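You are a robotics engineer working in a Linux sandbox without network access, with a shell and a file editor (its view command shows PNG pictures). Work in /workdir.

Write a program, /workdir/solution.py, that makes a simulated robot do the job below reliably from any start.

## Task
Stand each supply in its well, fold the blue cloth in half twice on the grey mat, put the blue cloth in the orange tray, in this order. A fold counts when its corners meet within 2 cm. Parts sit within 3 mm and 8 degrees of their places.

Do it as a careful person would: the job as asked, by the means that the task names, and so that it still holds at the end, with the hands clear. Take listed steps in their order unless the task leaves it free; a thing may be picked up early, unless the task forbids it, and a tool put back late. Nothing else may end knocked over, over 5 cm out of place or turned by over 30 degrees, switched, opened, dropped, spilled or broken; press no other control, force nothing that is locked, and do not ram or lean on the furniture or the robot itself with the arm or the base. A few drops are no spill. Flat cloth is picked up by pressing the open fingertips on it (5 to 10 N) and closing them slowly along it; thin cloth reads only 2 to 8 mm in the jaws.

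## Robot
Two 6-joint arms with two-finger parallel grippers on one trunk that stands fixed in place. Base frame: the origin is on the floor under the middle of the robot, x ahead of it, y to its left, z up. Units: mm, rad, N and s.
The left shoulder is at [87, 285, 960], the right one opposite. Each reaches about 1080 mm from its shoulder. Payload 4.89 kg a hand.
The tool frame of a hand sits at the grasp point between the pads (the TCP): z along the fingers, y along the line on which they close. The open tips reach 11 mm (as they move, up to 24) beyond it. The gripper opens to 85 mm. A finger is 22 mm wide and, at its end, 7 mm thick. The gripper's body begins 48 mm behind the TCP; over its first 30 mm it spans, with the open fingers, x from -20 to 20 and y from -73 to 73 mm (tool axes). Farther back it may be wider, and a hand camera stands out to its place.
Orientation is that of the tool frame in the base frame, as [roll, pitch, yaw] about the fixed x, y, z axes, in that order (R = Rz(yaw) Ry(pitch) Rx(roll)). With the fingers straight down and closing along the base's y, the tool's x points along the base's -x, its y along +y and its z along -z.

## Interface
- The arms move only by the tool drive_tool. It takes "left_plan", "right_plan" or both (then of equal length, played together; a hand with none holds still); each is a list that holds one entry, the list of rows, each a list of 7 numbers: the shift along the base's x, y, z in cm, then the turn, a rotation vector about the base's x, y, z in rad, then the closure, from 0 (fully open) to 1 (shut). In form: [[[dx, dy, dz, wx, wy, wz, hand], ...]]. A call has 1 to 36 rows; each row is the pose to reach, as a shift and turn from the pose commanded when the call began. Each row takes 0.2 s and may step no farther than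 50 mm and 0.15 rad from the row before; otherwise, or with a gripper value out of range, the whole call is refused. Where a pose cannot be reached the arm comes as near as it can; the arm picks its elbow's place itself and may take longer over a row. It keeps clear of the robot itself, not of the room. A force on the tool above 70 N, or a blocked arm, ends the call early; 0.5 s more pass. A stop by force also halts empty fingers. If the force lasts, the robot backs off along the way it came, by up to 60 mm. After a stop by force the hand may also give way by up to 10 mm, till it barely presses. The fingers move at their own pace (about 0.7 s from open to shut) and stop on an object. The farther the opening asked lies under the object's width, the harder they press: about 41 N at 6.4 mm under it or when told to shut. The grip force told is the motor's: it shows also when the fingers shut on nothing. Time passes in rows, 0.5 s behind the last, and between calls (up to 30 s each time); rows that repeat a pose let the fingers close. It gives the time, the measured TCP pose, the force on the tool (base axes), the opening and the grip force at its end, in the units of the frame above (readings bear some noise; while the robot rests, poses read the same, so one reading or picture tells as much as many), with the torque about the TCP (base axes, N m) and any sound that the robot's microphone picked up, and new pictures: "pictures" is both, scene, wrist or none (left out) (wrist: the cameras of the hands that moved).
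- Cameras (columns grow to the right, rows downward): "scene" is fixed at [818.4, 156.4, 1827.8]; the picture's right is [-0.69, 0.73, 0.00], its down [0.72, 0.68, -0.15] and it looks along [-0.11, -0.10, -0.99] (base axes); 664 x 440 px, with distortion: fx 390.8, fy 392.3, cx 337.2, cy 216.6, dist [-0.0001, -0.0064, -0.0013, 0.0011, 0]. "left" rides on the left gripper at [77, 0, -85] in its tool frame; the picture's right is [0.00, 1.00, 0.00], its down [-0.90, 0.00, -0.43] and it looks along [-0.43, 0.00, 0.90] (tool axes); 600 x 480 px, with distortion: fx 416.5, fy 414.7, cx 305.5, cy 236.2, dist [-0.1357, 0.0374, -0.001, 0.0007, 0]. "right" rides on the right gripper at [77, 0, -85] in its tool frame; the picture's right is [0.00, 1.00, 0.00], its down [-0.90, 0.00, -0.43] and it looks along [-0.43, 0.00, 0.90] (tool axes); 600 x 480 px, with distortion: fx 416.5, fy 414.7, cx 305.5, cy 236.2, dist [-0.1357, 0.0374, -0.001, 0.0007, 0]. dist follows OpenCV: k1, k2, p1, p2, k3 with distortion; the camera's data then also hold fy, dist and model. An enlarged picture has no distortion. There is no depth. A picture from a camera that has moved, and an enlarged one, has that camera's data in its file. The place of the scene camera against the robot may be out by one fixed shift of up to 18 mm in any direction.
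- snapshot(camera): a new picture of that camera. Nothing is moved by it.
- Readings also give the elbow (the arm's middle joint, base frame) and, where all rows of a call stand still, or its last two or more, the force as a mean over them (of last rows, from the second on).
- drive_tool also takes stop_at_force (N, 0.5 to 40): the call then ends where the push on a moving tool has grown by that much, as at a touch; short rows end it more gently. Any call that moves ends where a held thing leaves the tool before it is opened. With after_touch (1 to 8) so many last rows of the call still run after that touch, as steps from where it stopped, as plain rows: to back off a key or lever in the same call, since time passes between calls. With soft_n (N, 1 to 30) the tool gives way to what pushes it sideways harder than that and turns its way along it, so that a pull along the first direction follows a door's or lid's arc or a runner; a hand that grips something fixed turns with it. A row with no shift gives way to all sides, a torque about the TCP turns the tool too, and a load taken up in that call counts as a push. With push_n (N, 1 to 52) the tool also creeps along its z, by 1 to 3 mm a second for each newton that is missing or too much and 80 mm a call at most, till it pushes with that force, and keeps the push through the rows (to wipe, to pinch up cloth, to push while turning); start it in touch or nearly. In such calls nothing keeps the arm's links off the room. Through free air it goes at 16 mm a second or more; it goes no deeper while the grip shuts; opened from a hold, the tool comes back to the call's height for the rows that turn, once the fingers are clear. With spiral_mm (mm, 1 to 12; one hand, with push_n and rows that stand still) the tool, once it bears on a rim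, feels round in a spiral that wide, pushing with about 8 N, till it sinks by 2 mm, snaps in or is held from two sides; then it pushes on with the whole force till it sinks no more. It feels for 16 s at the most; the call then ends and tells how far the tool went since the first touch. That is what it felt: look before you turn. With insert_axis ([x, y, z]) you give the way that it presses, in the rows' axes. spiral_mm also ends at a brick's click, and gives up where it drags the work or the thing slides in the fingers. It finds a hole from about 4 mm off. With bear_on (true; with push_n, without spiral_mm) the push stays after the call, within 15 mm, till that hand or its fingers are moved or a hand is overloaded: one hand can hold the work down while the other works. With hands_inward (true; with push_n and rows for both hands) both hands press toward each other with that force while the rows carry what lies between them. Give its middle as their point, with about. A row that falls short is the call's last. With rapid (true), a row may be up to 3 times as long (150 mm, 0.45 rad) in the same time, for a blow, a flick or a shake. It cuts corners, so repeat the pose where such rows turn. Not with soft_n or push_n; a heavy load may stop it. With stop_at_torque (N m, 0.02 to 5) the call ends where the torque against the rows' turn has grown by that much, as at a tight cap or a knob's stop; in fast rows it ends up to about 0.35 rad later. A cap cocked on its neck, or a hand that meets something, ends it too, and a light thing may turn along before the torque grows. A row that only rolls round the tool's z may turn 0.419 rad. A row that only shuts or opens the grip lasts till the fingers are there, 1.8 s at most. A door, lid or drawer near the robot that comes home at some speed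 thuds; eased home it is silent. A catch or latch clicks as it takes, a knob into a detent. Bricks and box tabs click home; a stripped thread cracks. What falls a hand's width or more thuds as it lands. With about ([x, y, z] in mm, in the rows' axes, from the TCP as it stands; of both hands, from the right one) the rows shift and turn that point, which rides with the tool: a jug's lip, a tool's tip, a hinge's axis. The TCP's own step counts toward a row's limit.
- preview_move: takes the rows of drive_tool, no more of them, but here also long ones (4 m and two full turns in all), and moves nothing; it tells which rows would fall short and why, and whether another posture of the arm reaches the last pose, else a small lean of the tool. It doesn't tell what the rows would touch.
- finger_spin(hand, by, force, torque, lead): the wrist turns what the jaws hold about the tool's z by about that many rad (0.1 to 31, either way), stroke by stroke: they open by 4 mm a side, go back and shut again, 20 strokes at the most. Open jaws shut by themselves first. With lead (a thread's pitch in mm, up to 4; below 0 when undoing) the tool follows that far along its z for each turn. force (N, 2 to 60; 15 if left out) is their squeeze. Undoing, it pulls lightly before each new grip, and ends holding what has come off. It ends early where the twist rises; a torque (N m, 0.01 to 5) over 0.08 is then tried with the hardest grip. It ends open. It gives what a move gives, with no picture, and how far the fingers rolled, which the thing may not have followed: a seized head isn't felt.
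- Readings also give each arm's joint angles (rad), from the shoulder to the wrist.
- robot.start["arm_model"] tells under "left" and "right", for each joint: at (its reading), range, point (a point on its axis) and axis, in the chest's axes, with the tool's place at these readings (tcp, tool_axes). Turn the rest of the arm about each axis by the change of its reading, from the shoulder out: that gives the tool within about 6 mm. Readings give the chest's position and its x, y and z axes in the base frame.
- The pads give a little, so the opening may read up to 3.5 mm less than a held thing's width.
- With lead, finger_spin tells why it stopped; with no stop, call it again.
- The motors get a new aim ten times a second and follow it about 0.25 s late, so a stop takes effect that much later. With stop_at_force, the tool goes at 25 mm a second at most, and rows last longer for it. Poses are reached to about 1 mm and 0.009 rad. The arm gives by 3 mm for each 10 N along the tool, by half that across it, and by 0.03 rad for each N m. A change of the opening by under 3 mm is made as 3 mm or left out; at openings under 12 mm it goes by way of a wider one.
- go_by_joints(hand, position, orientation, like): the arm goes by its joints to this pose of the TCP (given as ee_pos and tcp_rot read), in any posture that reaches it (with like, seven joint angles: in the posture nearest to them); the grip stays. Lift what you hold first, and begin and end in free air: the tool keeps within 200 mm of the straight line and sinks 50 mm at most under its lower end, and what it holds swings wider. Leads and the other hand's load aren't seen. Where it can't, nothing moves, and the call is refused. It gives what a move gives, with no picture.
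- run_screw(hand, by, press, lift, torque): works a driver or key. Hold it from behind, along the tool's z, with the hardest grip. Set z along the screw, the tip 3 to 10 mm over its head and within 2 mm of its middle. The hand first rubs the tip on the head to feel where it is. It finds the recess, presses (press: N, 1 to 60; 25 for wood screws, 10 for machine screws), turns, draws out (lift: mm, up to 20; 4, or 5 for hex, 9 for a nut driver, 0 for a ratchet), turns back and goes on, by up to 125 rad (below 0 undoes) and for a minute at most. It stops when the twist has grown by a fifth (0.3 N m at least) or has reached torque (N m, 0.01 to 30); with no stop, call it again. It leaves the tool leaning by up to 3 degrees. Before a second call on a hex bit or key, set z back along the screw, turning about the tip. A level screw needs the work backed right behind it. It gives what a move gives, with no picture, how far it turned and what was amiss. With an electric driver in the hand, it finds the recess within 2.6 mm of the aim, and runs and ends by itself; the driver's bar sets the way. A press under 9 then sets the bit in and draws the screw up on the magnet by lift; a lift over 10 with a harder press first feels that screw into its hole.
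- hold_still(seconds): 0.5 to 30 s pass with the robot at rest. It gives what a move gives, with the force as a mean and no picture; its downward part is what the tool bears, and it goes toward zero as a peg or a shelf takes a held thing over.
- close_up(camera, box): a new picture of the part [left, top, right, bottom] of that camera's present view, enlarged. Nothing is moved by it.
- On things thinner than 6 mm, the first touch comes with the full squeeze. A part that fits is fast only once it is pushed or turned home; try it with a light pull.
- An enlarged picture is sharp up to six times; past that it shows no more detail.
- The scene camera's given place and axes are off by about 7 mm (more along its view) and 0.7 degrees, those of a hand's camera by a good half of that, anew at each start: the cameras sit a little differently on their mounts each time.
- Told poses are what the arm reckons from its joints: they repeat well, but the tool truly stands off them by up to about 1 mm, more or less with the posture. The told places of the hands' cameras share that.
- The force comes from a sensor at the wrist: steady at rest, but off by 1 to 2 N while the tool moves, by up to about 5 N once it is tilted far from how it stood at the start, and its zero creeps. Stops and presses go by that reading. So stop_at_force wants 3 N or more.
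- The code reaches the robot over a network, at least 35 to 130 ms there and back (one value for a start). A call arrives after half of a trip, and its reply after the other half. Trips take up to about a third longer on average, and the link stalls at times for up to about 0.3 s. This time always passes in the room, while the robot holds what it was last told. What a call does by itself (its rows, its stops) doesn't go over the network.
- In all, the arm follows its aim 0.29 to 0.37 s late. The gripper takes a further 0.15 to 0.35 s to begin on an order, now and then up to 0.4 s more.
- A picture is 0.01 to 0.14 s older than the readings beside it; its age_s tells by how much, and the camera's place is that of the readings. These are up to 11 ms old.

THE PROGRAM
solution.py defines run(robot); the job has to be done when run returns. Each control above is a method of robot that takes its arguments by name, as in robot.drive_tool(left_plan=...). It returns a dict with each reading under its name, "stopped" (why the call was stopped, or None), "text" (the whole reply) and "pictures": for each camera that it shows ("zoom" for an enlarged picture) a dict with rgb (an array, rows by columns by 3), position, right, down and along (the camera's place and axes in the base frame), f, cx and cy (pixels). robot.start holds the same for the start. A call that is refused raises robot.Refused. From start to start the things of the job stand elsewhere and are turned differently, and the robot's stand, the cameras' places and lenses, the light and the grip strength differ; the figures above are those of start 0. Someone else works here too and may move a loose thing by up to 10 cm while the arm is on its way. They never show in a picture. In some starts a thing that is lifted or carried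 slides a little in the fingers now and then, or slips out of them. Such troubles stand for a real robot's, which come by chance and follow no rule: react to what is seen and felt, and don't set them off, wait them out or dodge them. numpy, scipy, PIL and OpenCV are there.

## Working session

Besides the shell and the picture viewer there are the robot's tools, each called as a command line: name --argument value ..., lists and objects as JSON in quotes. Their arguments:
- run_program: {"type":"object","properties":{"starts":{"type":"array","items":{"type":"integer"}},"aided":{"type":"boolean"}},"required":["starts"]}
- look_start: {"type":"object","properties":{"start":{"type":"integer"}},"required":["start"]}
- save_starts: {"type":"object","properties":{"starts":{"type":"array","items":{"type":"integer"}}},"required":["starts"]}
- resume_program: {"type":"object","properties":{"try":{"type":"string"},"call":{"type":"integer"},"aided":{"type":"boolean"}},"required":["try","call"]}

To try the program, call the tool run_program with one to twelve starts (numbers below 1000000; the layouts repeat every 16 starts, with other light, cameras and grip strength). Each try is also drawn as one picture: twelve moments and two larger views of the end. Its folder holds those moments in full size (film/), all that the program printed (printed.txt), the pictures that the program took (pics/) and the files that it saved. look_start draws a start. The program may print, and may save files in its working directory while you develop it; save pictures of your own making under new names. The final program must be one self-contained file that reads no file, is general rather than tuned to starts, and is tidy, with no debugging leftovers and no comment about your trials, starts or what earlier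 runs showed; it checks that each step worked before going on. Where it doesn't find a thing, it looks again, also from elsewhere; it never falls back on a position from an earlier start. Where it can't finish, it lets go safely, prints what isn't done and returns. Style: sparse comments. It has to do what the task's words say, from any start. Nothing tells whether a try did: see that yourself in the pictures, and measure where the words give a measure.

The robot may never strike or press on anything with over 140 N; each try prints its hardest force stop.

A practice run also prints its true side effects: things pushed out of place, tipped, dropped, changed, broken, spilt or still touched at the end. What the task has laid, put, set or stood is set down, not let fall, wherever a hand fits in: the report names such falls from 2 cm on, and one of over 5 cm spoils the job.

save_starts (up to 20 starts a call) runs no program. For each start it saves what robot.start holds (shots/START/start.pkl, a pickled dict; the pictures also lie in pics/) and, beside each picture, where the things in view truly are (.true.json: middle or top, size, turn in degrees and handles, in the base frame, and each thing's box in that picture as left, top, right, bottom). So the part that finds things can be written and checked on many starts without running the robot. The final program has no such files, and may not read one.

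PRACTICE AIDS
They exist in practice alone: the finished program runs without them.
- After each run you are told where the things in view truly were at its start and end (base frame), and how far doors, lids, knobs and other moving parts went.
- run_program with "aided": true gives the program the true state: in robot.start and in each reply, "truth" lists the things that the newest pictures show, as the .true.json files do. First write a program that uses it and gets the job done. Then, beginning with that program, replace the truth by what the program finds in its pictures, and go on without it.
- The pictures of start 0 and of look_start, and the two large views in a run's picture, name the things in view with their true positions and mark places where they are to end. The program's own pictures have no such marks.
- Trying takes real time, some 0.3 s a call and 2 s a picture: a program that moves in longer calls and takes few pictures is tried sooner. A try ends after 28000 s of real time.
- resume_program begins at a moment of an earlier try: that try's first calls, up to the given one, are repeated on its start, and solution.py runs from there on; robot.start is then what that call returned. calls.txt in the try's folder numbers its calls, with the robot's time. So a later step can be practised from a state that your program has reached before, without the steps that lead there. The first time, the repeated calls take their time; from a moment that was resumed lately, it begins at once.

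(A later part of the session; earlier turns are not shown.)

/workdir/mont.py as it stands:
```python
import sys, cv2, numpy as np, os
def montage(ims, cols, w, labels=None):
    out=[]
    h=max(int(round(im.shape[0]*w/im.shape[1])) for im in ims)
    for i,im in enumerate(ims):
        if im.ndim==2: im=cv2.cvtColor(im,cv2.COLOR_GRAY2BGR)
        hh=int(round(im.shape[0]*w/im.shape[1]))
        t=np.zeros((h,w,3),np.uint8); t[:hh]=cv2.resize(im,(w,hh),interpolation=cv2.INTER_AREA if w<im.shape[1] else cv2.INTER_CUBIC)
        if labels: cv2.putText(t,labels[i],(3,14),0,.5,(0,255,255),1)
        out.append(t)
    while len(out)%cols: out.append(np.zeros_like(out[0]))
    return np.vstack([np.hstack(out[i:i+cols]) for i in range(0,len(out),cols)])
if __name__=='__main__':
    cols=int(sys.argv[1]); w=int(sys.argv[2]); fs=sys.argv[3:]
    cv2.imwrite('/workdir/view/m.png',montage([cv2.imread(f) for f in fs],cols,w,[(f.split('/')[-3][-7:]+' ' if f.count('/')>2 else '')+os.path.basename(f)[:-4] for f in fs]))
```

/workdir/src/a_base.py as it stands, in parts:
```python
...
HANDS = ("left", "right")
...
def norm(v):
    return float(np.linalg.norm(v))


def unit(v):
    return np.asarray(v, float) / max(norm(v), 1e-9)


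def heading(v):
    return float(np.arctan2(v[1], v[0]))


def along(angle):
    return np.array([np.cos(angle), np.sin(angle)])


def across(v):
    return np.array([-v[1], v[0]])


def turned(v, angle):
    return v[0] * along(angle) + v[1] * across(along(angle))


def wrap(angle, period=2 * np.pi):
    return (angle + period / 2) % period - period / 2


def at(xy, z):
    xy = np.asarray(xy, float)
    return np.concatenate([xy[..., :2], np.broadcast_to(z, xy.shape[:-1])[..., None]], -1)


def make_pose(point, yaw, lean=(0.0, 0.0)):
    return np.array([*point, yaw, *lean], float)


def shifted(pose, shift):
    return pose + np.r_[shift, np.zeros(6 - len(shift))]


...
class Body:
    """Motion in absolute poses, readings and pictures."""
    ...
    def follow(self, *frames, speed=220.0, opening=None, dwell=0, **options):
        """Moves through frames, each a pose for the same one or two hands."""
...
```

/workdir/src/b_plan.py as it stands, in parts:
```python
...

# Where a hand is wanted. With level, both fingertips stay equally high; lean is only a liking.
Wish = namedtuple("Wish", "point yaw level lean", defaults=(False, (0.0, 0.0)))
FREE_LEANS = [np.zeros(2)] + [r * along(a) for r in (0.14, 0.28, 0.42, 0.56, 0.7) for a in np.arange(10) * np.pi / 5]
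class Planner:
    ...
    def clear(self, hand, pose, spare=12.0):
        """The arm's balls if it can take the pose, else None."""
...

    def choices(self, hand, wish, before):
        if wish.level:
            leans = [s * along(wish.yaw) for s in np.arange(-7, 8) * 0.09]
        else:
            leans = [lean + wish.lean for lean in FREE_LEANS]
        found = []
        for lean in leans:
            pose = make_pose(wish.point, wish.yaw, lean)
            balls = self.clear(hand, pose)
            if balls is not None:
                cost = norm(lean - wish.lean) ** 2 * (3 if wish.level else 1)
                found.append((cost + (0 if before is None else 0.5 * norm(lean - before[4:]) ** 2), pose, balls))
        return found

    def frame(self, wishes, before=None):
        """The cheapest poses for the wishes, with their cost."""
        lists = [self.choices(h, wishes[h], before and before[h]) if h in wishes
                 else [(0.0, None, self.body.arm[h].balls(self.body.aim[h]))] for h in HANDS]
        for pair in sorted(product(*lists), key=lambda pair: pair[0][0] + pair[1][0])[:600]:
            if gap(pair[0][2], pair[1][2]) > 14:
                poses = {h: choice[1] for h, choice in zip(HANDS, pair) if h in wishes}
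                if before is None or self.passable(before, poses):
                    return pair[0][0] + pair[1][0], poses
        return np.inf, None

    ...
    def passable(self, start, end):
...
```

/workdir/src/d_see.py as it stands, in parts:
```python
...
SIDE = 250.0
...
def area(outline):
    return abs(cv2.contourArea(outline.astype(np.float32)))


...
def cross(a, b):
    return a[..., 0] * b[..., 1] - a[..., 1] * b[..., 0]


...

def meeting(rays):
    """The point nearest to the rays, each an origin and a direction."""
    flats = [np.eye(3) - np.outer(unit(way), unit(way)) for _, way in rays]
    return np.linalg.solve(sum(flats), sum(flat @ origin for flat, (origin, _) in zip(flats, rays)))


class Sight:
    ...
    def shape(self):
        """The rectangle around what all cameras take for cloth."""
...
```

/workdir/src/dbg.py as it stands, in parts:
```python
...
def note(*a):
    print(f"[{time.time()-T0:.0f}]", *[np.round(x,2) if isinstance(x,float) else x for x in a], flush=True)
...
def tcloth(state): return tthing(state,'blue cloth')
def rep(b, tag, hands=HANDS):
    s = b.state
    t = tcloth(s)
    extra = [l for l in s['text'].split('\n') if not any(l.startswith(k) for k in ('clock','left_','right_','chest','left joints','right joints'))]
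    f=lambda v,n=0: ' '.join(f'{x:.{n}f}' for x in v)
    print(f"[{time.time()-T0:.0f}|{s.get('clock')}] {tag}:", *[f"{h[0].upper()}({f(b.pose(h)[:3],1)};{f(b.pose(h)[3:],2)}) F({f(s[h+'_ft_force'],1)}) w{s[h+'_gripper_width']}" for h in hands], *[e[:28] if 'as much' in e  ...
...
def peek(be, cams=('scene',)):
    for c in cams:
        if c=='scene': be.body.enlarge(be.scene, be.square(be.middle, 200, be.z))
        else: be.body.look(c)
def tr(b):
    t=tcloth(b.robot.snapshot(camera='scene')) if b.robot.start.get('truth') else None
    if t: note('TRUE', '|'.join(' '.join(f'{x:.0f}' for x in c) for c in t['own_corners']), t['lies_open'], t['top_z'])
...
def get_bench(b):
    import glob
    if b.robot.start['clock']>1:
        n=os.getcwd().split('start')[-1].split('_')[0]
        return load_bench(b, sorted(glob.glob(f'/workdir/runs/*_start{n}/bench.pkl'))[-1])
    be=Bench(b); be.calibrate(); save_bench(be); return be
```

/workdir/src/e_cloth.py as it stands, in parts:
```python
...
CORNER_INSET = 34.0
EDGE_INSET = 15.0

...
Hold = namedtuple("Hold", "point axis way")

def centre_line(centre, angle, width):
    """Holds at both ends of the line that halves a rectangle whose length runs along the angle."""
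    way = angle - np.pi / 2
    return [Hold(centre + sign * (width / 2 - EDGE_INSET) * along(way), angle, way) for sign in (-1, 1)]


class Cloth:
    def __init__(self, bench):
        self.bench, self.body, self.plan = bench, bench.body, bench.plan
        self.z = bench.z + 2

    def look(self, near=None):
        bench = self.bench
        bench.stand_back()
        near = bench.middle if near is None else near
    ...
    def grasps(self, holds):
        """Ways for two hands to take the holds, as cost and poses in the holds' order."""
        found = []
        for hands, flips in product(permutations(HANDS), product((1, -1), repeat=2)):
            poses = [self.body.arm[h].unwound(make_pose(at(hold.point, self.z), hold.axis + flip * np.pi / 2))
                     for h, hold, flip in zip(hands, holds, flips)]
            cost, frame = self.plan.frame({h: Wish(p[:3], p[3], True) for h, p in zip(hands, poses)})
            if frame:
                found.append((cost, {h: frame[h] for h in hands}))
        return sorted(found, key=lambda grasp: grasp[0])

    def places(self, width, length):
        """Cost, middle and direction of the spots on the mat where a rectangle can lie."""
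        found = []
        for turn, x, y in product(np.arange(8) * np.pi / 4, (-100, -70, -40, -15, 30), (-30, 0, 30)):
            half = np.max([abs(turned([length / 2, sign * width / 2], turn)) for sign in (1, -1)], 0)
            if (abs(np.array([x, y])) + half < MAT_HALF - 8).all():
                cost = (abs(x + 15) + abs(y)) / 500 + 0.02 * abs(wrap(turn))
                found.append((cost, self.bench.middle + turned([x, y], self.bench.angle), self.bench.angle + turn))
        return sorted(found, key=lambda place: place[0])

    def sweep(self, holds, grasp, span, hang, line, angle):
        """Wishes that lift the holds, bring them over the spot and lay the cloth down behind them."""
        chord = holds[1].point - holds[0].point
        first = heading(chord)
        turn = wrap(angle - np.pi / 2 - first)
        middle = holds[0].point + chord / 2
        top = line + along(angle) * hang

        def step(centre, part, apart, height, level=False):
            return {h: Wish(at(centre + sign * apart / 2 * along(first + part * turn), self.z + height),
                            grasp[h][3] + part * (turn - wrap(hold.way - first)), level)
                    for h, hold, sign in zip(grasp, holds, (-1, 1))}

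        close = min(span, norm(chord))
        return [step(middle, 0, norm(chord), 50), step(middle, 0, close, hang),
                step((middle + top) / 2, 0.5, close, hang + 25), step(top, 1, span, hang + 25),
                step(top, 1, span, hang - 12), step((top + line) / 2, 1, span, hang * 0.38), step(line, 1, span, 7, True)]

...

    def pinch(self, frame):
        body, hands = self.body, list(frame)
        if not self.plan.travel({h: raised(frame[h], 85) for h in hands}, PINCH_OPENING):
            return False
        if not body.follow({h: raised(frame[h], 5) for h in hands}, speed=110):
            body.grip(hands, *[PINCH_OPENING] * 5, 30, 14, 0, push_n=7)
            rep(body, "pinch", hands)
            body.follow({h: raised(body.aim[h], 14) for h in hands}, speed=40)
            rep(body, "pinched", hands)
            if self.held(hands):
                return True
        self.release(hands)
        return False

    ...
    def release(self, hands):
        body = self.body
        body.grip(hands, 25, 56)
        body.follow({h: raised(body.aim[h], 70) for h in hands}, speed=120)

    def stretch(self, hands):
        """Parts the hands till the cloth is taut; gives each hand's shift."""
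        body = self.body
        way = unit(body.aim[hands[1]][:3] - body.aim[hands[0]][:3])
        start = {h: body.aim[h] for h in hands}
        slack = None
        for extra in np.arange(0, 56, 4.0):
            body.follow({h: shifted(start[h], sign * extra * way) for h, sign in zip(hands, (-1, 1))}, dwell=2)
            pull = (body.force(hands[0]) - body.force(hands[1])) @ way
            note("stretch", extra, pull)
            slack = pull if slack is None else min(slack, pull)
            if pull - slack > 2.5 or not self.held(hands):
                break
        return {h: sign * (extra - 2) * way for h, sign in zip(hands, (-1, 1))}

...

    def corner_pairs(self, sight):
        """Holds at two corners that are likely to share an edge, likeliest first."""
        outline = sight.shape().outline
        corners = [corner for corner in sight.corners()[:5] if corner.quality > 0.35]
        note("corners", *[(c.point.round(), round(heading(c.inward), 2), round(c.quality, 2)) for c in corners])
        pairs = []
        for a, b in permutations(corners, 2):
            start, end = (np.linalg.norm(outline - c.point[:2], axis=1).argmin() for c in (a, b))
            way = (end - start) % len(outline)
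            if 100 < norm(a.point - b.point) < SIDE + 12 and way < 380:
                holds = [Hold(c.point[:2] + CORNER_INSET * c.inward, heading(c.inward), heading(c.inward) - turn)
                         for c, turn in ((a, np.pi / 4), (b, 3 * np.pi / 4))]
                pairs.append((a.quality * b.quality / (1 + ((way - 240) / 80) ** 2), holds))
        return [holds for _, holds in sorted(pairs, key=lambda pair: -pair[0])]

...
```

View /workdir/view/m.png

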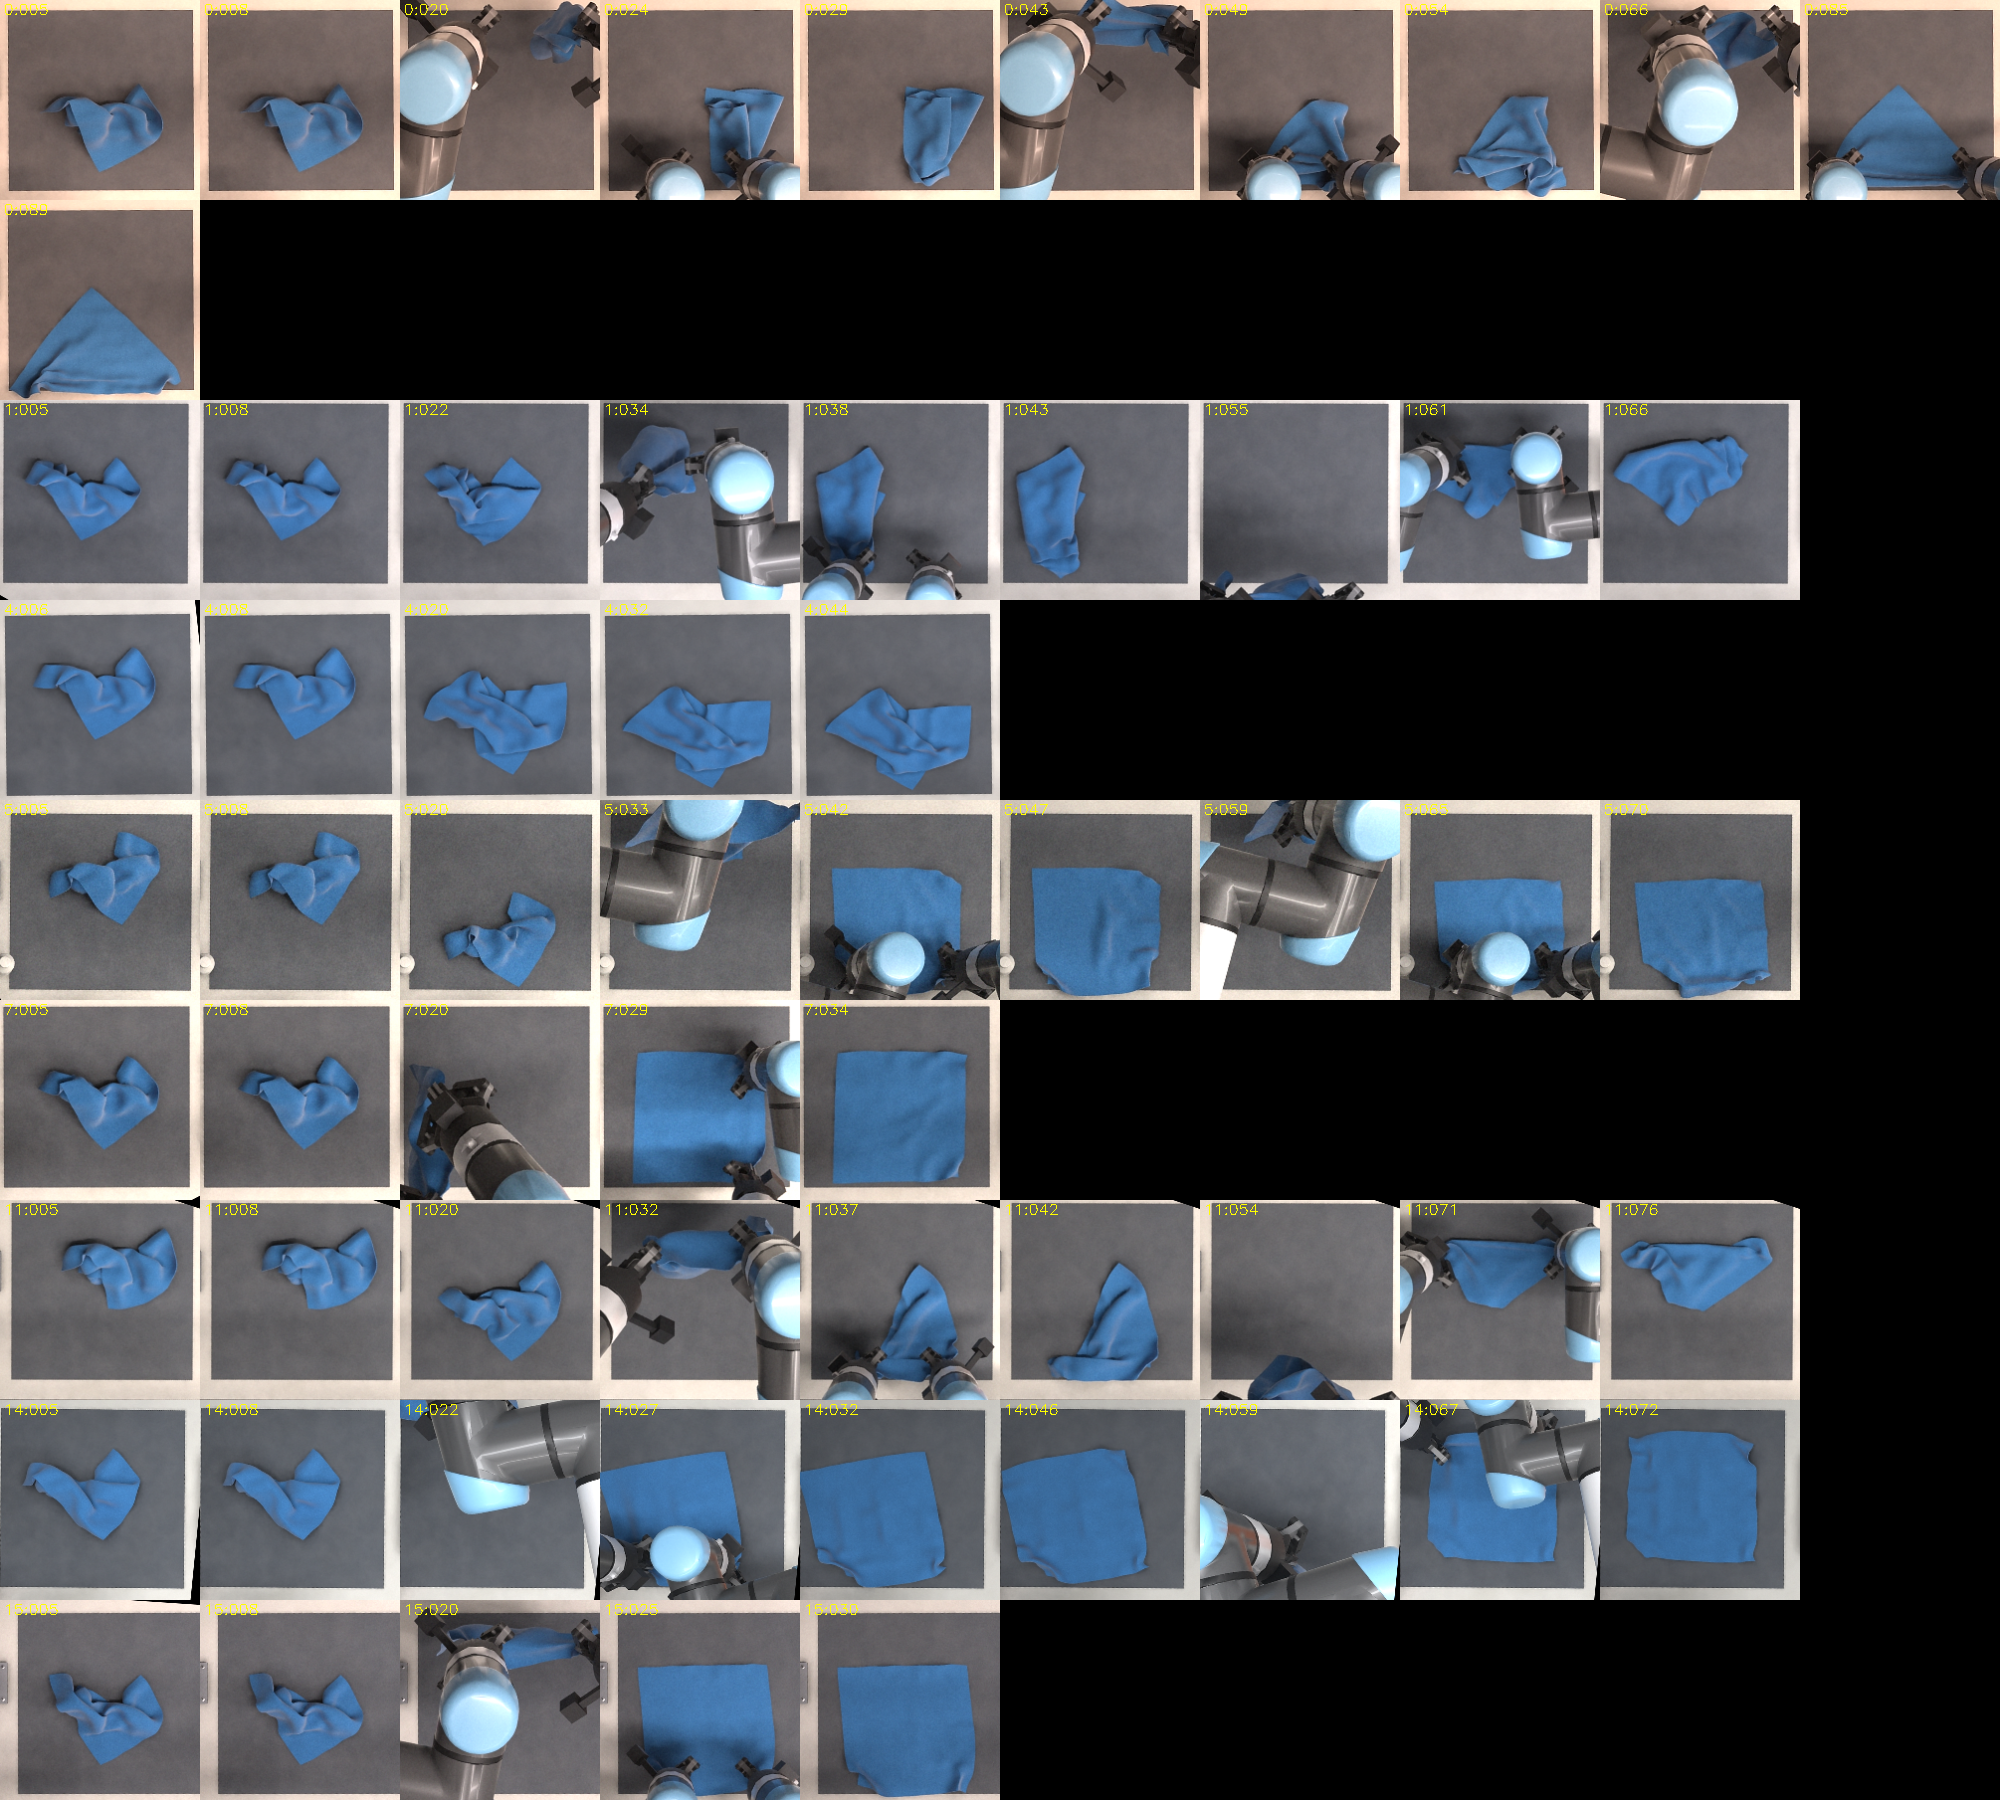

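```bash
cd /workdir && cat > lg.py <<'E'
import sys,re
pat=sys.argv[1]
for r in sys.argv[2:]:
    print('==',r); st=[]
    for l in open(f'/workdir/runs/{r}/log.txt'):
        l=l.rstrip()
        if 'stretch' in l: st.append(l.split()[-1]); continue
        if st and 'stretch' in pat: print('  stretch',' '.join(st))
        st=[]
        if re.search(pat+'|Error|Traceback|File ',l):
            l=re.sub(r'np.float64|array|\.0\b|\'','',l); l=re.sub(r'^\[\d+\|?','[',l); l=re.sub(r'\s+',' ',l); l=re.sub(r'(\d{2,})\.\d*',r'\1',l)
            print(l[:260])
E
python3 lg.py 'pinch:|up:|TRUE|stretch' 011_start{0,11,5,14}
```

```text
== 011_start0
[] TRUE 841 119 757|834 20 743|895 -69 765|726 4 743 0.31 808
[25] pinch: L(760 -5 744;-1.91 -0.02 -0.09) F(4.1 -3 7.3) w3.1 R(857 -63 748;1.55 -0.00 0.19) F(-3.6 2.9 7.6) w3.1 (839 115 750|832 20 743|873 -69 743|744 -8 743, 0.28, 802)
[33] up: L(952 80 999;-2.34 0.32 -0.24) F(1.1 -0.6 0.1) w0 R(958 -78 999;-0.70 0.32 0.24) F(-0.3 0.1 -0.1) w2.8 stopped in row 31 (left hand): the held thing left the tool; the commanded pose is now the measured one (950 -56 785|956 -96 813|947 -86 986|984 -41
  stretch 0.53
[] TRUE 892 -10 743|885 -67 750|719 -93 743|871 -9 756 0.33 786
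[74] pinch: L(861 -32 746;-0.92 0.20 -0.30) F(-14 -4.3 6.6) w2.8 R(743 -61 748;2.61 0.18 -0.08) F(11 4.9 9.7) w7.1 (871 -17 744|883 -78 745|734 -73 743|854 -21 762, 0.29, 787)
[83] up: L(963 64 999;0.77 0.32 -0.28) F(3 -44 -1.4) w3.1 R(950 -57 996;2.40 0.30 0.30) F(-3.3 44 1.6) w4.7 (954 73 991|953 -39 880|940 -61 982|950 64 1016, 0.18, 1029)
  stretch 89.2 86.2 98.4
[] TRUE 722 94 743|849 -72 743|698 -125 743|695 20 743 0.4 784
[119] pinch: L(748 67 745;0.50 -0.01 0.01) F(1 -1 6.4) w3.1 R(713 -96 745;2.54 -0.02 -0.00) F(-0.4 3 7.1) w3.1 (741 81 744|851 -73 743|684 -94 743|687 17 741, 0.41, 778)
[126] up: L(960 84 999;0.79 0.42 0.00) F(0.7 -0.4 0.5) w2.8 R(960 -77 1000;2.36 0.41 -0.00) F(-0.3 0.3 -0.3) w3.1 (951 94 996|985 7 796|934 -73 987|909 47 884, 0.21, 1014)
  stretch 0.5 1.1 0.3 0.7 0.9 1.1 1.1 1.7 0.9 2.0 1.6 0.4 2.5 2.6
[] TRUE 694 179 749|890 18 743|708 -154 743|778 35 750 0.63 779
== 011_start11
[] TRUE 856 -70 752|832 -152 743|940 -272 753|782 -162 743 0.34 806
[] TRUE 803 -23 743|756 -113 743|877 -228 743|678 -169 743 0.37 791
[36] pinch: L(800 -59 749;-0.02 0.01 0.00) F(0.4 -0.1 6.6) w7.3 R(710 -172 743;1.50 0.01 -0.01) F(-2.3 -0.5 8.6) w2.5 (796 -49 743|753 -93 743|873 -221 743|697 -180 742, 0.36, 773)
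[43] up: L(907 -73 999;0.78 0.45 -0.34) F(-0.4 -4.7 -0.4) w3.6 R(907 -231 1000;2.35 0.14 0.01) F(-0.5 1.9 -0.4) w2.5 (903 -83 986|866 -52 876|964 -234 806|911 -241 990, 0.2, 1021)
  stretch 6.5 17.2
[] TRUE 649 -51 743|666 -89 743|873 -182 759|665 -246 743 0.44 776
[78] pinch: R(837 -188 744;-1.45 0.01 0.00) F(0.7 0.4 7.1) w2.8 L(668 -74 746;-0.31 -0.00 -0.00) F(1 -0.1 6.9) w3.9 (672 -41 745|672 -82 743|842 -189 743|653 -241 745, 0.39, 774)
[85] up: R(662 -231 1000;-2.36 -0.01 0.01) F(0.3 0 -0.2) w2.5 L(663 -71 1000;-0.78 0.00 0.00) F(-0.3 0.5 -0.2) w3.9 (677 -45 987|711 -106 842|668 -232 988|624 -123 851, 0.24, 1022)
  stretch 0.3 0.0 0.6 0.7 0.2 0.6 0.8 1.1 1.1 1.5 1.7 3.8
[] TRUE 890 11 743|816 -142 758|899 -267 743|793 -119 743 0.42 771
== 011_start5
[] TRUE 872 100 743|911 12 743|1003 -34 743|819 -42 743 0.31 796
[] TRUE 749 103 743|791 31 743|885 -24 743|696 -37 743 0.34 791
[38] pinch: L(728 -28 744;-1.37 0.02 -0.08) F(2.6 -0.8 7.3) w3.1 R(851 -35 745;2.05 -0.08 0.16) F(-2.8 0.3 7.2) w2.7 (744 107 743|791 32 743|873 -42 743|719 -36 743, 0.31, 790)
[49] up: L(955 82 998;-2.36 0.34 -0.24) F(-1.9 -0.9 0.1) w2.7 R(957 -78 999;-0.78 0.35 0.25) F(0.7 -0.7 -0.3) w2.1 (942 163 824|937 -65 791|936 -71 986|953 81 986, 0.2, 1019)
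  stretch 0.5 -0.2 0.8 1.4 3.5
[] TRUE 931 137 743|893 -91 743|702 -73 743|702 105 743 0.89 763
[90] pinch: L(741 89 744;0.47 0.00 -0.01) F(-0.8 -1.8 7) w3.1 R(716 -63 744;2.47 0.00 -0.00) F(1.2 2.3 5.9) w3.1 (922 127 743|882 -98 743|712 -58 742|714 97 743, 0.82, 762)
[97] up: L(956 82 999;0.79 0.42 0.00) F(-1.7 -3.5 -0.5) w2.3 R(956 -77 1000;2.35 0.42 0.00) F(0.4 1.2 -0.4) w2.3 (955 128 820|980 -115 809|959 -79 971|952 63 943, 0.2, 1009)
  stretch 4.7 5.3 7.4
[] TRUE 902 131 743|908 -118 743|726 -98 743|739 20 743 0.8 770
== 011_start14
[] TRUE 838 137 744|839 51 743|913 -40 743|756 -18 743 0.33 804
[35] pinch: L(768 -19 745;-1.41 0.01 -0.09) F(-1.4 0.1 7.7) w3.6 R(883 -41 744;1.69 -0.02 0.18) F(-0.8 1.6 8.1) w1.9 (875 121 745|838 52 743|888 -35 743|773 -6 742, 0.3, 788)
[44] up: L(913 80 1000;-2.36 0.23 -0.16) F(-0.2 -3.7 0.1) w2.4 R(912 -77 999;-0.79 0.23 0.17) F(0.2 2.7 0.5) w1.7 (964 158 818|934 -76 790|917 -90 978|928 100 977, 0.18, 1019)
  stretch 6.8 12.0
[] TRUE 863 185 744|907 -64 743|681 -107 743|695 89 743 0.9 767
[78] pinch: R(882 -41 743;-2.22 0.00 0.00) F(-0.2 1.6 7.1) w2.4 L(850 157 743;-0.54 0.00 -0.00) F(-0.1 -0.3 6.6) w0 (850 162 742|889 -50 742|681 -113 748|695 89 743, 0.87, 768)
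[] TRUE 866 177 743|910 -63 743|682 -113 748|695 89 743 0.91 767
[106] pinch: R(887 -39 743;-2.16 0.00 0.01) F(-0.4 2 6.9) w5.3 L(853 148 743;-0.54 0.01 -0.00) F(0 -2.8 7) w6.7 (855 158 742|892 -50 742|695 -113 748|695 91 744, 0.84, 766)
[113] up: R(668 -78 999;-2.36 -0.00 -0.01) F(0.8 0.2 0.1) w2.4 L(669 83 999;-0.79 -0.01 0.01) F(-0.5 0.2 -0.1) w1.9 (684 90 991|669 -86 990|608 -123 799|677 95 791, 0.2, 1019)
  stretch 0.0 1.4 0.01 0.7 6.8
[] TRUE 933 122 746|922 -120 743|693 -125 748|729 92 744 0.93 762
```

```bash
cd /workdir && python3 - <<'E'
s=open('/workdir/src/d_see.py').read()
s=s.replace('''def meeting(rays):''','''def beyond(points, centre, angle, sides):
    """How far the points lie outside a rectangle; negative inside."""
    return (abs((points - centre) @ np.array([along(angle), across(along(angle))]).T) - np.divide(sides, 2)).max(-1)


def fit_square(shape):
    """Middle and direction of the full-size square that most of the outline runs along."""
    fits = [optimize.least_squares(lambda x: beyond(shape.outline[::3], x[:2], x[2] / 100, SIDE),
                                   np.r_[shape.centre + turned(np.multiply(signs, SIDE - shape.sides) / 2, shape.angle),
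                                         100 * shape.angle], loss="cauchy", f_scale=2.5)
            for signs in product((-1, 1), repeat=2)]
    x = min(fits, key=lambda fit: fit.cost).x
    return x[:2], x[2] / 100


def fit_rectangle(shape):
    """Middle, direction and sides of the rectangle that most of the outline runs along."""
    x = optimize.least_squares(lambda x: beyond(shape.outline[::2], x[:2], x[2] / 100, x[3:]),
                               np.r_[shape.centre, 100 * shape.angle, shape.sides - 3], loss="soft_l1").x
    return x[:2], x[2] / 100, x[3:]


def meeting(rays):''')
open('/workdir/src/d_see.py','w').write(s)
s=open('/workdir/src/e_cloth.py').read()
a=s.index('    def sweep('); b=s.index('    def pinch(')
s=s[:a]+'''    def sweep(self, holds, grasp, job, centre, angle):
        """Wishes that lift the holds, bring them over the spot and lay the cloth down behind them."""
        chord = holds[1].point - holds[0].point
        first = heading(chord)
        turn = wrap(angle - np.pi / 2 - first)
        middle = holds[0].point + chord / 2
        hang = job.length - 0.6 * job.margin
        line = centre - along(angle) * (job.length / 2 - job.margin)
        top = line + along(angle) * hang

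        def step(centre, part, apart, height, level=False):
            return {h: Wish(at(centre + sign * apart / 2 * along(first + part * turn), self.z + height),
                            grasp[h][3] + part * (turn - wrap(hold.way - first)), level)
                    for h, hold, sign in zip(grasp, holds, (-1, 1))}

        close, span = (norm(chord),) * 2 if job.layers > 1 else (np.clip(norm(chord) - 25, 95, 125), 185)
        return [step(middle, 0, (close + norm(chord)) / 2, 50), step(middle, 0, close, hang),
                step((middle + top) / 2, 0.5, close, hang + 25), step(top, 1, close, hang + 25),
                step(top, 1, span, hang + 25), step(top, 1, span, hang - 12),
                step((top + line) / 2, 1, span, hang * 0.38), step(line, 1, span, 4 + 2 * job.layers, True)]

    def retake_cost(self, job, centre, angle):
        key = (job, *centre, angle)
        if key not in self.retakes:
            lines = [centre_line(centre, angle + np.pi / 2, job.length)]
            lines += [centre_line(centre, angle, job.width)] * (job.layers == 1)
            self.retakes[key] = min([cost for line in lines for cost, _ in self.grasps(line)], default=np.inf)
        return self.retakes[key]

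    def lay_plan(self, pairs, job):
        """The cheapest frames from a pinch at one of the pairs of holds to the cloth's lying on the mat."""
        best = (np.inf, None)
        grasps = sorted(((*grasp, holds) for holds in pairs for grasp in self.grasps(holds)), key=lambda g: g[0])
        for cost, centre, angle in self.places(job) if grasps else ():
            if cost + grasps[0][0] >= best[0]:
                break
            cost += 0 if job is SECOND_FOLD else self.retake_cost(job, centre, angle)
            for more, grasp, holds in grasps:
                steps = self.sweep(holds, grasp, job, centre, angle)
                limit = 3 * (best[0] - cost - more)
                if cost + more < best[0] and self.plan.frames(steps[-1:], None, limit)[1]:
                    total, frames = self.plan.frames(steps, grasp, limit)
                    if frames:
                        best = (cost + more + total / 3 - 0.05, [grasp] + frames)
        note("plan", best[0], *([(h, p.round(2)) for h, p in f.items()] for f in (best[1] or [])[::8]))
        return best[1]

'''+s[b:]
s=s.replace('''    def places(self, width, length):
        """Cost, middle and direction of the spots on the mat where a rectangle can lie."""''','''    def places(self, job):
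        """Cost, middle and direction of the spots on the mat where the cloth can lie."""''').replace("[length / 2, sign * width / 2]","[job.length / 2, sign * job.width / 2]")
s=s.replace('''

def centre_line(''','''
# How the cloth lies afterwards; margin is how far its edge stands out beyond the line of the hands.
Job = namedtuple("Job", "layers width length margin")
SPREAD = Job(1, SIDE, SIDE, 30.0)
FIRST_FOLD = Job(2, SIDE, SIDE / 2, 17.0)
SECOND_FOLD = Job(4, SIDE / 2, SIDE / 2, 17.0)


def centre_line(''')
s=s.replace("        self.z = bench.z + 2\n","        self.z = bench.z + 2\n        self.retakes = {}\n")
a=s.index('    def stretch('); b=s.index('    def corner_pairs(')
s=s[:a]+'''    def stretch(self, frame):
        """Parts the hands, through the frame and on, till the cloth is taut; gives each hand's shift from the frame."""
        body, hands = self.body, list(frame)
        way = unit(frame[hands[1]][:3] - frame[hands[0]][:3])
        wide = {h: shifted(frame[h], sign * 45 * way) for h, sign in zip(hands, (-1, 1))}
        body.follow(frame, *[wide] * self.plan.passable(frame, wide), speed=12, stop_at_force=3.5)
        rep(body, "taut", hands)
        extra = np.mean([sign * (body.aim[h] - frame[h])[:3] @ way for h, sign in zip(hands, (-1, 1))])
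        note("stretch", extra)
        return {h: sign * (extra - 3) * way for h, sign in zip(hands, (-1, 1))}

    def lay(self, pairs, job):
        frames = self.lay_plan(pairs, job)
        if frames is None:
            return False
        body, hands = self.body, list(frames[0])
        if self.pinch(frames[0]):
            body.follow(*frames[1:5], speed=110, dwell=3)
            rep(body, "up", hands); peek(self.bench, hands)
            if job is SPREAD:
                shift = self.stretch(frames[5])
                frames = [{h: shifted(f[h], shift[h]) for h in hands} for f in frames]
            body.follow(*frames[5:], speed=90, dwell=1)
            rep(body, "down", hands); peek(self.bench, hands)
            self.release(hands)
        return True

'''+s[b:]
open('/workdir/src/e_cloth.py','w').write(s)
E
cat > src/exp.py <<'E'

QUICK=True
def run(robot):
    b = Body(robot)
    be = get_bench(b)
    c = Cloth(be)
    def look():
        s = c.look(); sh = s.shape(); tr(b)
        note('shape', sh.centre, sh.angle, sh.sides, sh.fill, area(sh.outline)/62500, fit_rectangle(sh))
        return sh
    for k in range(3):
        sh = look()
        if sh.sides[1]>180:
            m,a = fit_square(sh)
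            c.lay([centre_line(m,a+q*np.pi/2,SIDE) for q in range(4)], FIRST_FOLD)
        elif sh.sides[0]>180:
            m,a,sd = fit_rectangle(sh)
            c.lay([centre_line(m,a+q*np.pi,sd[1]-4) for q in range(2)], SECOND_FOLD)
        else: return
    look()
E
./build.sh a_base.py b_plan.py c_room.py d_see.py e_cloth.py dbg.py exp.py logwrap.py; tail -2 runs/011_start15/calls.txt
```

```text
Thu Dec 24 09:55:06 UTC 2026
26 49.8 s close_up
27 50.0 s snapshot
```

resume_program --try "011_start15" --call 27 --aided true

```text
start 15: the program ran to its end; ended at 124 s after 39 calls; force stops 0; side effects: none; picture: runs/012_start15/film.png
truly, at the start (base frame, mm): glue stick middle [806.0, 561.0, 784.0], turned 32.0 degrees; small alcohol bottle middle [760.0, 321.0, 792.0], turned 116.0 degrees; grease pot middle [662.0, 326.0, 768.0], turned -140.0 degrees; dust brush middle [734.0, 387.0, 779.0], turned -81.0 degrees; scouring block middle [724.0, 594.0, 770.0], turned 3.0 degrees; blue cloth middle [800.0, 70.0, 760.0], its own corners [[870.0, 169.0, 743.0], [819.0, 89.0, 743.0], [870.0, -8.0, 743.0], [696.0, 70.0, 743.0]], 34% lying open; grey mat top [815.0, 50.0, 742.0], turned -90.0 degrees; care tray top [800.0, -270.0, 744.0], turned -90.0 degrees
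truly, at the end (base frame, mm): glue stick middle [806.0, 561.0, 784.0], turned 32.0 degrees; small alcohol bottle middle [760.0, 321.0, 792.0], turned 116.0 degrees; grease pot middle [662.0, 326.0, 768.0], turned -140.0 degrees; dust brush middle [734.0, 387.0, 779.0], turned -81.0 degrees; scouring block middle [724.0, 594.0, 770.0], turned 3.0 degrees; blue cloth middle [804.0, 57.0, 751.0], its own corners [[875.0, -16.0, 743.0], [838.0, -4.0, 745.0], [851.0, 20.0, 745.0], [857.0, 17.0, 750.0]], 28% lying open; grey mat top [815.0, 50.0, 742.0], turned -90.0 degrees; care tray top [800.0, -270.0, 744.0], turned -90.0 degrees; orange tray middle [800.0, -270.0, 751.0], turned -90.0 degrees
```

```bash
cd /workdir && python3 lg.py 'pinch:|up:|down|TRUE|shape' 012_start15; ls runs/012_start15/pics/*.png | xargs -n1 basename | tr '\n' ' '; python3 mont.py 6 330 $(ls runs/012_start15/pics/*.png | grep -v scene)
```

```text
== 012_start15
[] TRUE 885 191 743|888 -58 743|642 -55 743|659 153 743 0.92 764
[] shape [764 51] 0.07 [257 254] 0.91 0.95 (([765, 52]), (0.06003773391706384), ([243, 249]))
[71] pinch: L(756 162 743;1.63 0.00 0.01) F(0.4 -0.3 8.1) w2.8 R(769 -56 742;1.63 -0.00 0.00) F(-1.8 -0.7 6) w2.4 (866 194 743|874 -59 743|661 -74 745|658 167 743, 0.85, 769)
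[76] up: L(924 74 880;0.79 0.27 -0.01) F(-0.5 1.4 0.7) w2.8 R(769 -81 880;0.79 -0.00 -0.00) F(-0.1 0 0) w2.4 (954 83 773|772 -92 773|758 -84 769|938 78 775, 0.12, 898)
[80] down: L(844 156 748;0.78 -0.01 -0.00) F(-0.7 -0.1 0.3) w2.8 R(688 0 749;0.79 -0.00 -0.00) F(0.1 -0.1 1.3) w2.4 (941 93 744|758 -83 743|750 -84 743|926 90 743, 0.49, 764)
[] TRUE 941 93 744|759 -83 743|750 -85 743|926 89 743 0.51 760
[] shape [804 37] 0.78 [264 120] 0.95 0.48 (([805, 36]), (0.7800912450675735), ([260, 116 ]))
[109] pinch: L(776 66 746;-0.79 0.19 -0.18) F(-0.7 1.2 6.3) w3.5 R(832 7.3 745;2.35 -0.19 0.19) F(-0.8 -1.3 6.5) w11 (927 80 744|778 -72 743|764 -75 743|912 81 743, 0.44, 766)
[113] up: L(867 86 880;-1.57 0.08 -0.26) F(-0.3 -0.3 1.3) w3.1 R(868 5 880;1.57 0.09 0.27) F(-1.1 0.9 -1.1) w10 (880 -8 768|862 -7 785|862 14 758|883 20 760, 0.11, 899)
[117] down: L(752 86 752;-1.57 -0.01 -0.27) F(0.1 -0.7 1.5) w3.5 R(754 4.8 753;1.57 0.00 0.27) F(-0.2 1.5 0) w10 (865 -9 743|839 -2 745|850 23 745|846 19 752, 0.24, 781)
[] TRUE 875 -16 743|838 -4 745|851 20 745|857 17 750 0.28 772
[] shape [810 51] 3.09 [135 134] 0.86 0.25 (([807, 48]), (3.086602531813985), ([127, 126]))
034_scene.png 036_zoom.png 037_zoom.png 038_zoom.png 039_scene.png 048_left.png 049_right.png 051_left.png 052_right.png 057_zoom.png 058_zoom.png 059_zoom.png 060_scene.png 068_left.png 069_right.png 072_left.png 073_right.png 078_zoom.png 079_zoom.png 080_zoom.png 081_scene.png 
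```

View /workdir/view/m.png

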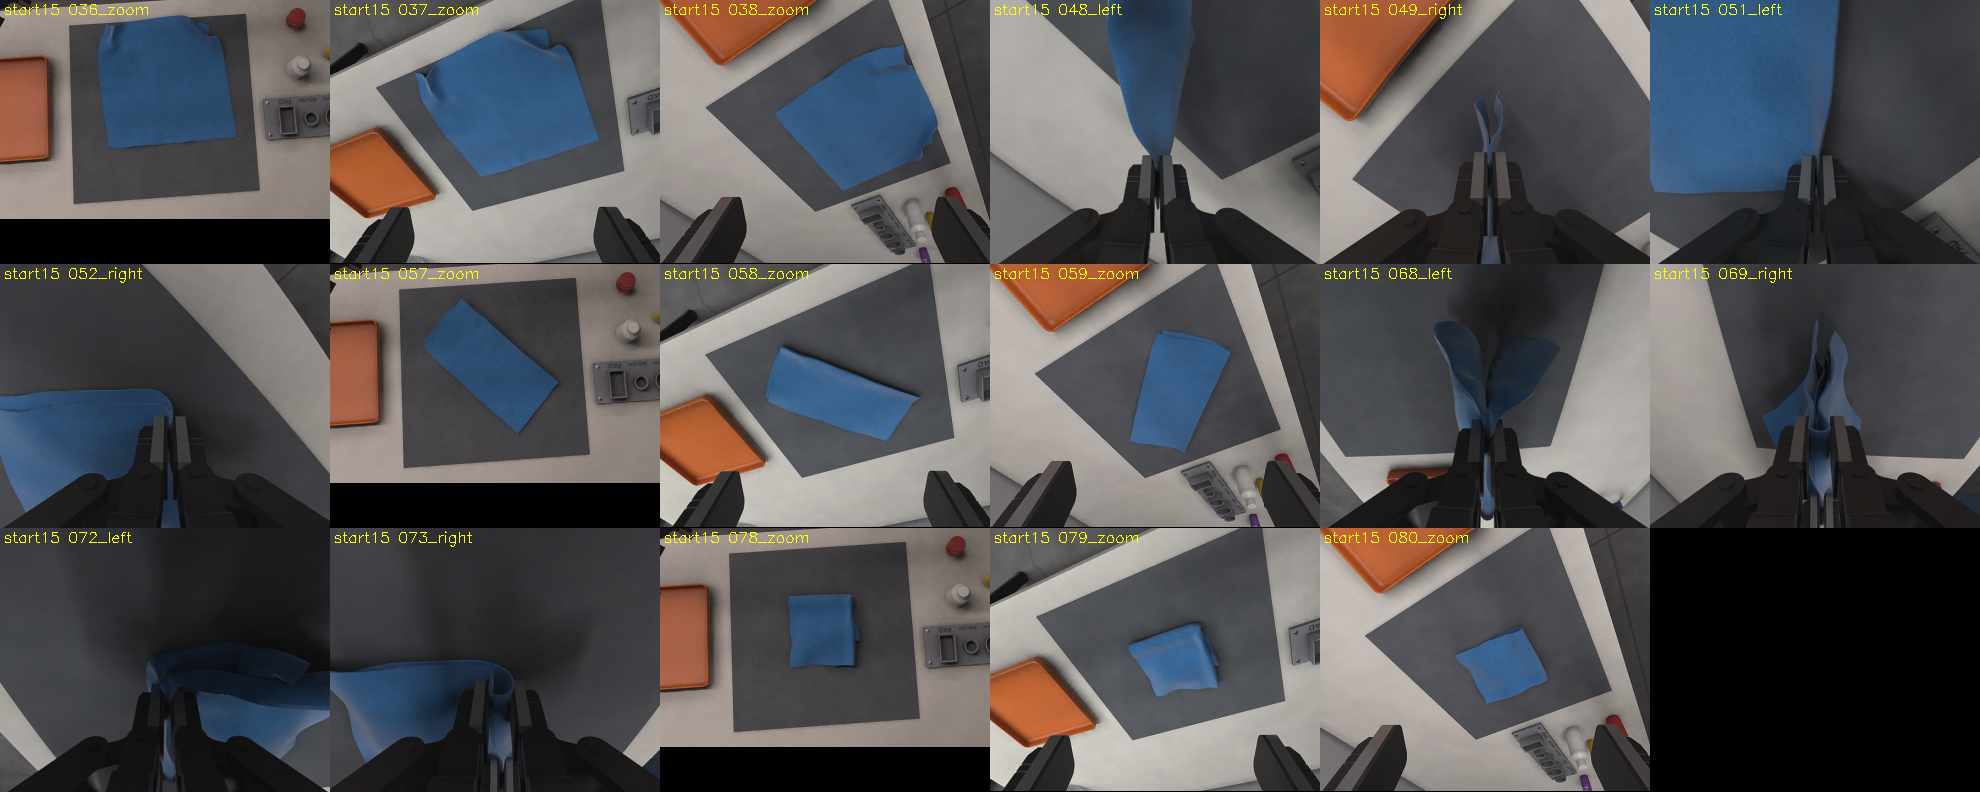

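```bash
cd /workdir && python3 - <<'E'
s=open('/workdir/src/d_see.py').read()
a=s.index('def beyond('); b=s.index('def meeting(')
s=s[:a]+'''def beyond(points, centre, halves):
    """How far the points lie outside a parallelogram (negative inside); halves lead to the middles of its sides."""
    normals = np.linalg.inv(halves)
    return ((abs((points - centre) @ normals) - 1) / np.linalg.norm(normals, axis=0)).max(-1)


def fit_sheet(shape, side=None):
    """Middle and halves of the parallelogram that most of the outline runs along, with equal sides if given."""
    def halves(x):
        return np.array([half if side is None else unit(half) * side / 2 for half in x[2:].reshape(2, 2)])

    axes = np.array([along(shape.angle), across(along(shape.angle))])
    shifts = [np.zeros(2)] if side is None else [(side - shape.sides) / 2 * s for s in product((-1, 1), repeat=2)]
    fits = [optimize.least_squares(lambda x: beyond(shape.outline[::3], x[:2], halves(x)),
                                   np.r_[shape.centre + shift @ axes, (axes * shape.sides[:, None] / 2).ravel()],
                                   loss="cauchy", f_scale=2.5) for shift in shifts]
    x = min(fits, key=lambda fit: fit.cost).x
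    return x[:2], halves(x)


'''+s[b:]
open('/workdir/src/d_see.py','w').write(s)

s=open('/workdir/src/b_plan.py').read()
s=s.replace('''# Where a hand is wanted. With level, both fingertips stay equally high; lean is only a liking.
Wish = namedtuple("Wish", "point yaw level lean", defaults=(False, (0.0, 0.0)))''','''# Where a hand is wanted. With level, both fingertips stay equally high; with touch, their lower edge is at the point.
Wish = namedtuple("Wish", "point yaw level touch", defaults=(False, False))
PAD_HALF_WIDTH = 10.0''')
a=s.index('    def choices('); b=s.index('    def frame(')
s=s[:a]+'''    def choices(self, hand, wish, before):
        found = []
        for lean in [s * along(wish.yaw) for s in np.arange(-7, 8) * 0.09] if wish.level else FREE_LEANS:
            pose = make_pose(wish.point, wish.yaw, lean)
            if wish.touch:
                pose = shifted(pose, PAD_HALF_WIDTH * at(lean / max(norm(lean), 0.15), norm(lean)))
            balls = self.clear(hand, pose)
            if balls is not None:
                cost = norm(lean) ** 2 * (3 if wish.level else 1)
                found.append((cost + (0 if before is None else 0.5 * norm(lean - before[4:]) ** 2), pose, balls))
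        return found

'''+s[b:]
open('/workdir/src/b_plan.py','w').write(s)

s=open('/workdir/src/e_cloth.py').read()
a=s.index('def centre_line('); b=s.index('class Cloth')
s=s[:a]+'''def centre_line(centre, length, width, insets, lead=0.0):
    """Holds on the line that halves a sheet; length and width lead from its middle to the middles of its sides."""
    width = width * np.sign(cross(width, length))
    centre = centre - lead * unit(length)
    return [Hold(centre + sign * (width - inset * unit(width)), heading(width) + np.pi / 2, heading(width))
            for sign, inset in zip((-1, 1), insets)]


'''+s[b:]
s=s.replace('''"""Ways for two hands to take the holds, as cost and poses in the holds' order."""''','''"""Ways for the hands to take the holds, as cost and poses in the holds' order."""''')
s=s.replace("product(permutations(HANDS), product((1, -1), repeat=2))","product(permutations(HANDS, len(holds)), product((1, -1), repeat=len(holds)))").replace("Wish(p[:3], p[3], True) for","Wish(p[:3], p[3], True, True) for")
s=s.replace('''        chord = holds[1].point - holds[0].point
        first = heading(chord)
        turn = wrap(angle - np.pi / 2 - first)
        middle = holds[0].point + chord / 2
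''','''        points = np.array([pose[:2] for pose in grasp.values()])
        middle, chord = points.mean(0), points[-1] - points[0]
        first = heading(chord) if len(holds) == 2 else holds[0].way
        turn = wrap(angle - np.pi / 2 - first)
''')
s=s.replace("(norm(chord),) * 2 if job.layers > 1 else (np.clip(norm(chord) - 25, 95, 125), 185)","(np.clip(norm(chord) - 25, 95, 125), 185) if job is SPREAD else (norm(chord),) * 2")
s=s.replace('''            lines = [centre_line(centre, angle + np.pi / 2, job.length)]
            lines += [centre_line(centre, angle, job.width)] * (job.layers == 1)
''','''            length, width = along(angle) * job.length / 2, across(along(angle)) * job.width / 2
            insets = (EDGE_INSET, EDGE_INSET)
            lines = [centre_line(centre, width, length, insets)]
            lines += [centre_line(centre, length, width, insets)] * (job.layers == 1)
''')
s=s.replace("EDGE_INSET = 15.0","EDGE_INSET = 18.0")
open('/workdir/src/e_cloth.py','w').write(s)
E
cat >> src/dbg.py <<'E'
def variant():
    q=open('/workdir/variants.txt').read().strip().split('\n')
    open('/workdir/variants.txt','w').write('\n'.join(q[1:] or q))
    note('VARIANT',q[0]); return eval('dict('+q[0]+')')
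def gaps(b):
    c=np.array(tcloth(b.robot.snapshot(camera='scene'))['own_corners']); note('GAPS', *[f'{i}{j}:{norm(c[i]-c[j]):.0f}' for i,j in combinations(range(4),2)])
E
cat > src/exp.py <<'E'

QUICK=True
def run(robot):
    b = Body(robot)
    be = get_bench(b)
    c = Cloth(be); V=variant()
    def look():
        s = c.look(); sh = s.shape(); tr(b); gaps(b)
        note('shape', sh.centre, sh.angle, sh.sides, sh.fill, area(sh.outline)/62500, fit_sheet(sh)[1].ravel())
        return sh
    for k in range(3):
        sh = look()
        if sh.sides[1]>180:
            m,(u,v) = fit_sheet(sh, SIDE); note('shape fit', m,u,v)
            c.lay([centre_line(m,p*s,q,(18,18),-3) for p,q in((u,v),(v,u)) for s in (1,-1)], FIRST_FOLD)
        elif sh.sides[0]>180:
            m,(u,v) = fit_sheet(sh)
            c.lay([centre_line(m,u*s,v,V.get('ins') or [norm(v)],4) for s in (1,-1)], SECOND_FOLD)
        else: return
    look()
E
printf 'ins=(22,22)\n' > variants.txt
./build.sh a_base.py b_plan.py c_room.py d_see.py e_cloth.py dbg.py exp.py logwrap.py
```

```text
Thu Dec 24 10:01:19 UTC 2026
```

resume_program --try "011_start15" --call 27 --aided true

```text
start 15: the program ran to its end; ended at 144 s after 42 calls; force stops 0; side effects: none; picture: runs/013_start15/film.png
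truly, at the start (base frame, mm): glue stick middle [806.0, 561.0, 784.0], turned 32.0 degrees; small alcohol bottle middle [760.0, 321.0, 792.0], turned 116.0 degrees; grease pot middle [662.0, 326.0, 768.0], turned -140.0 degrees; dust brush middle [734.0, 387.0, 779.0], turned -81.0 degrees; scouring block middle [724.0, 594.0, 770.0], turned 3.0 degrees; blue cloth middle [800.0, 70.0, 760.0], its own corners [[870.0, 169.0, 743.0], [819.0, 89.0, 743.0], [870.0, -8.0, 743.0], [696.0, 70.0, 743.0]], 34% lying open; grey mat top [815.0, 50.0, 742.0], turned -90.0 degrees; care tray top [800.0, -270.0, 744.0], turned -90.0 degrees
truly, at the end (base frame, mm): glue stick middle [806.0, 561.0, 784.0], turned 32.0 degrees; small alcohol bottle middle [760.0, 321.0, 792.0], turned 116.0 degrees; grease pot middle [662.0, 326.0, 768.0], turned -140.0 degrees; dust brush middle [734.0, 387.0, 779.0], turned -81.0 degrees; scouring block middle [724.0, 594.0, 770.0], turned 3.0 degrees; blue cloth middle [801.0, 48.0, 750.0], its own corners [[872.0, 115.0, 743.0], [835.0, 72.0, 743.0], [819.0, 112.0, 743.0], [873.0, 113.0, 744.0]], 28% lying open; grey mat top [815.0, 50.0, 742.0], turned -90.0 degrees; care tray top [800.0, -270.0, 744.0], turned -90.0 degrees; orange tray middle [800.0, -270.0, 751.0], turned -90.0 degrees
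```

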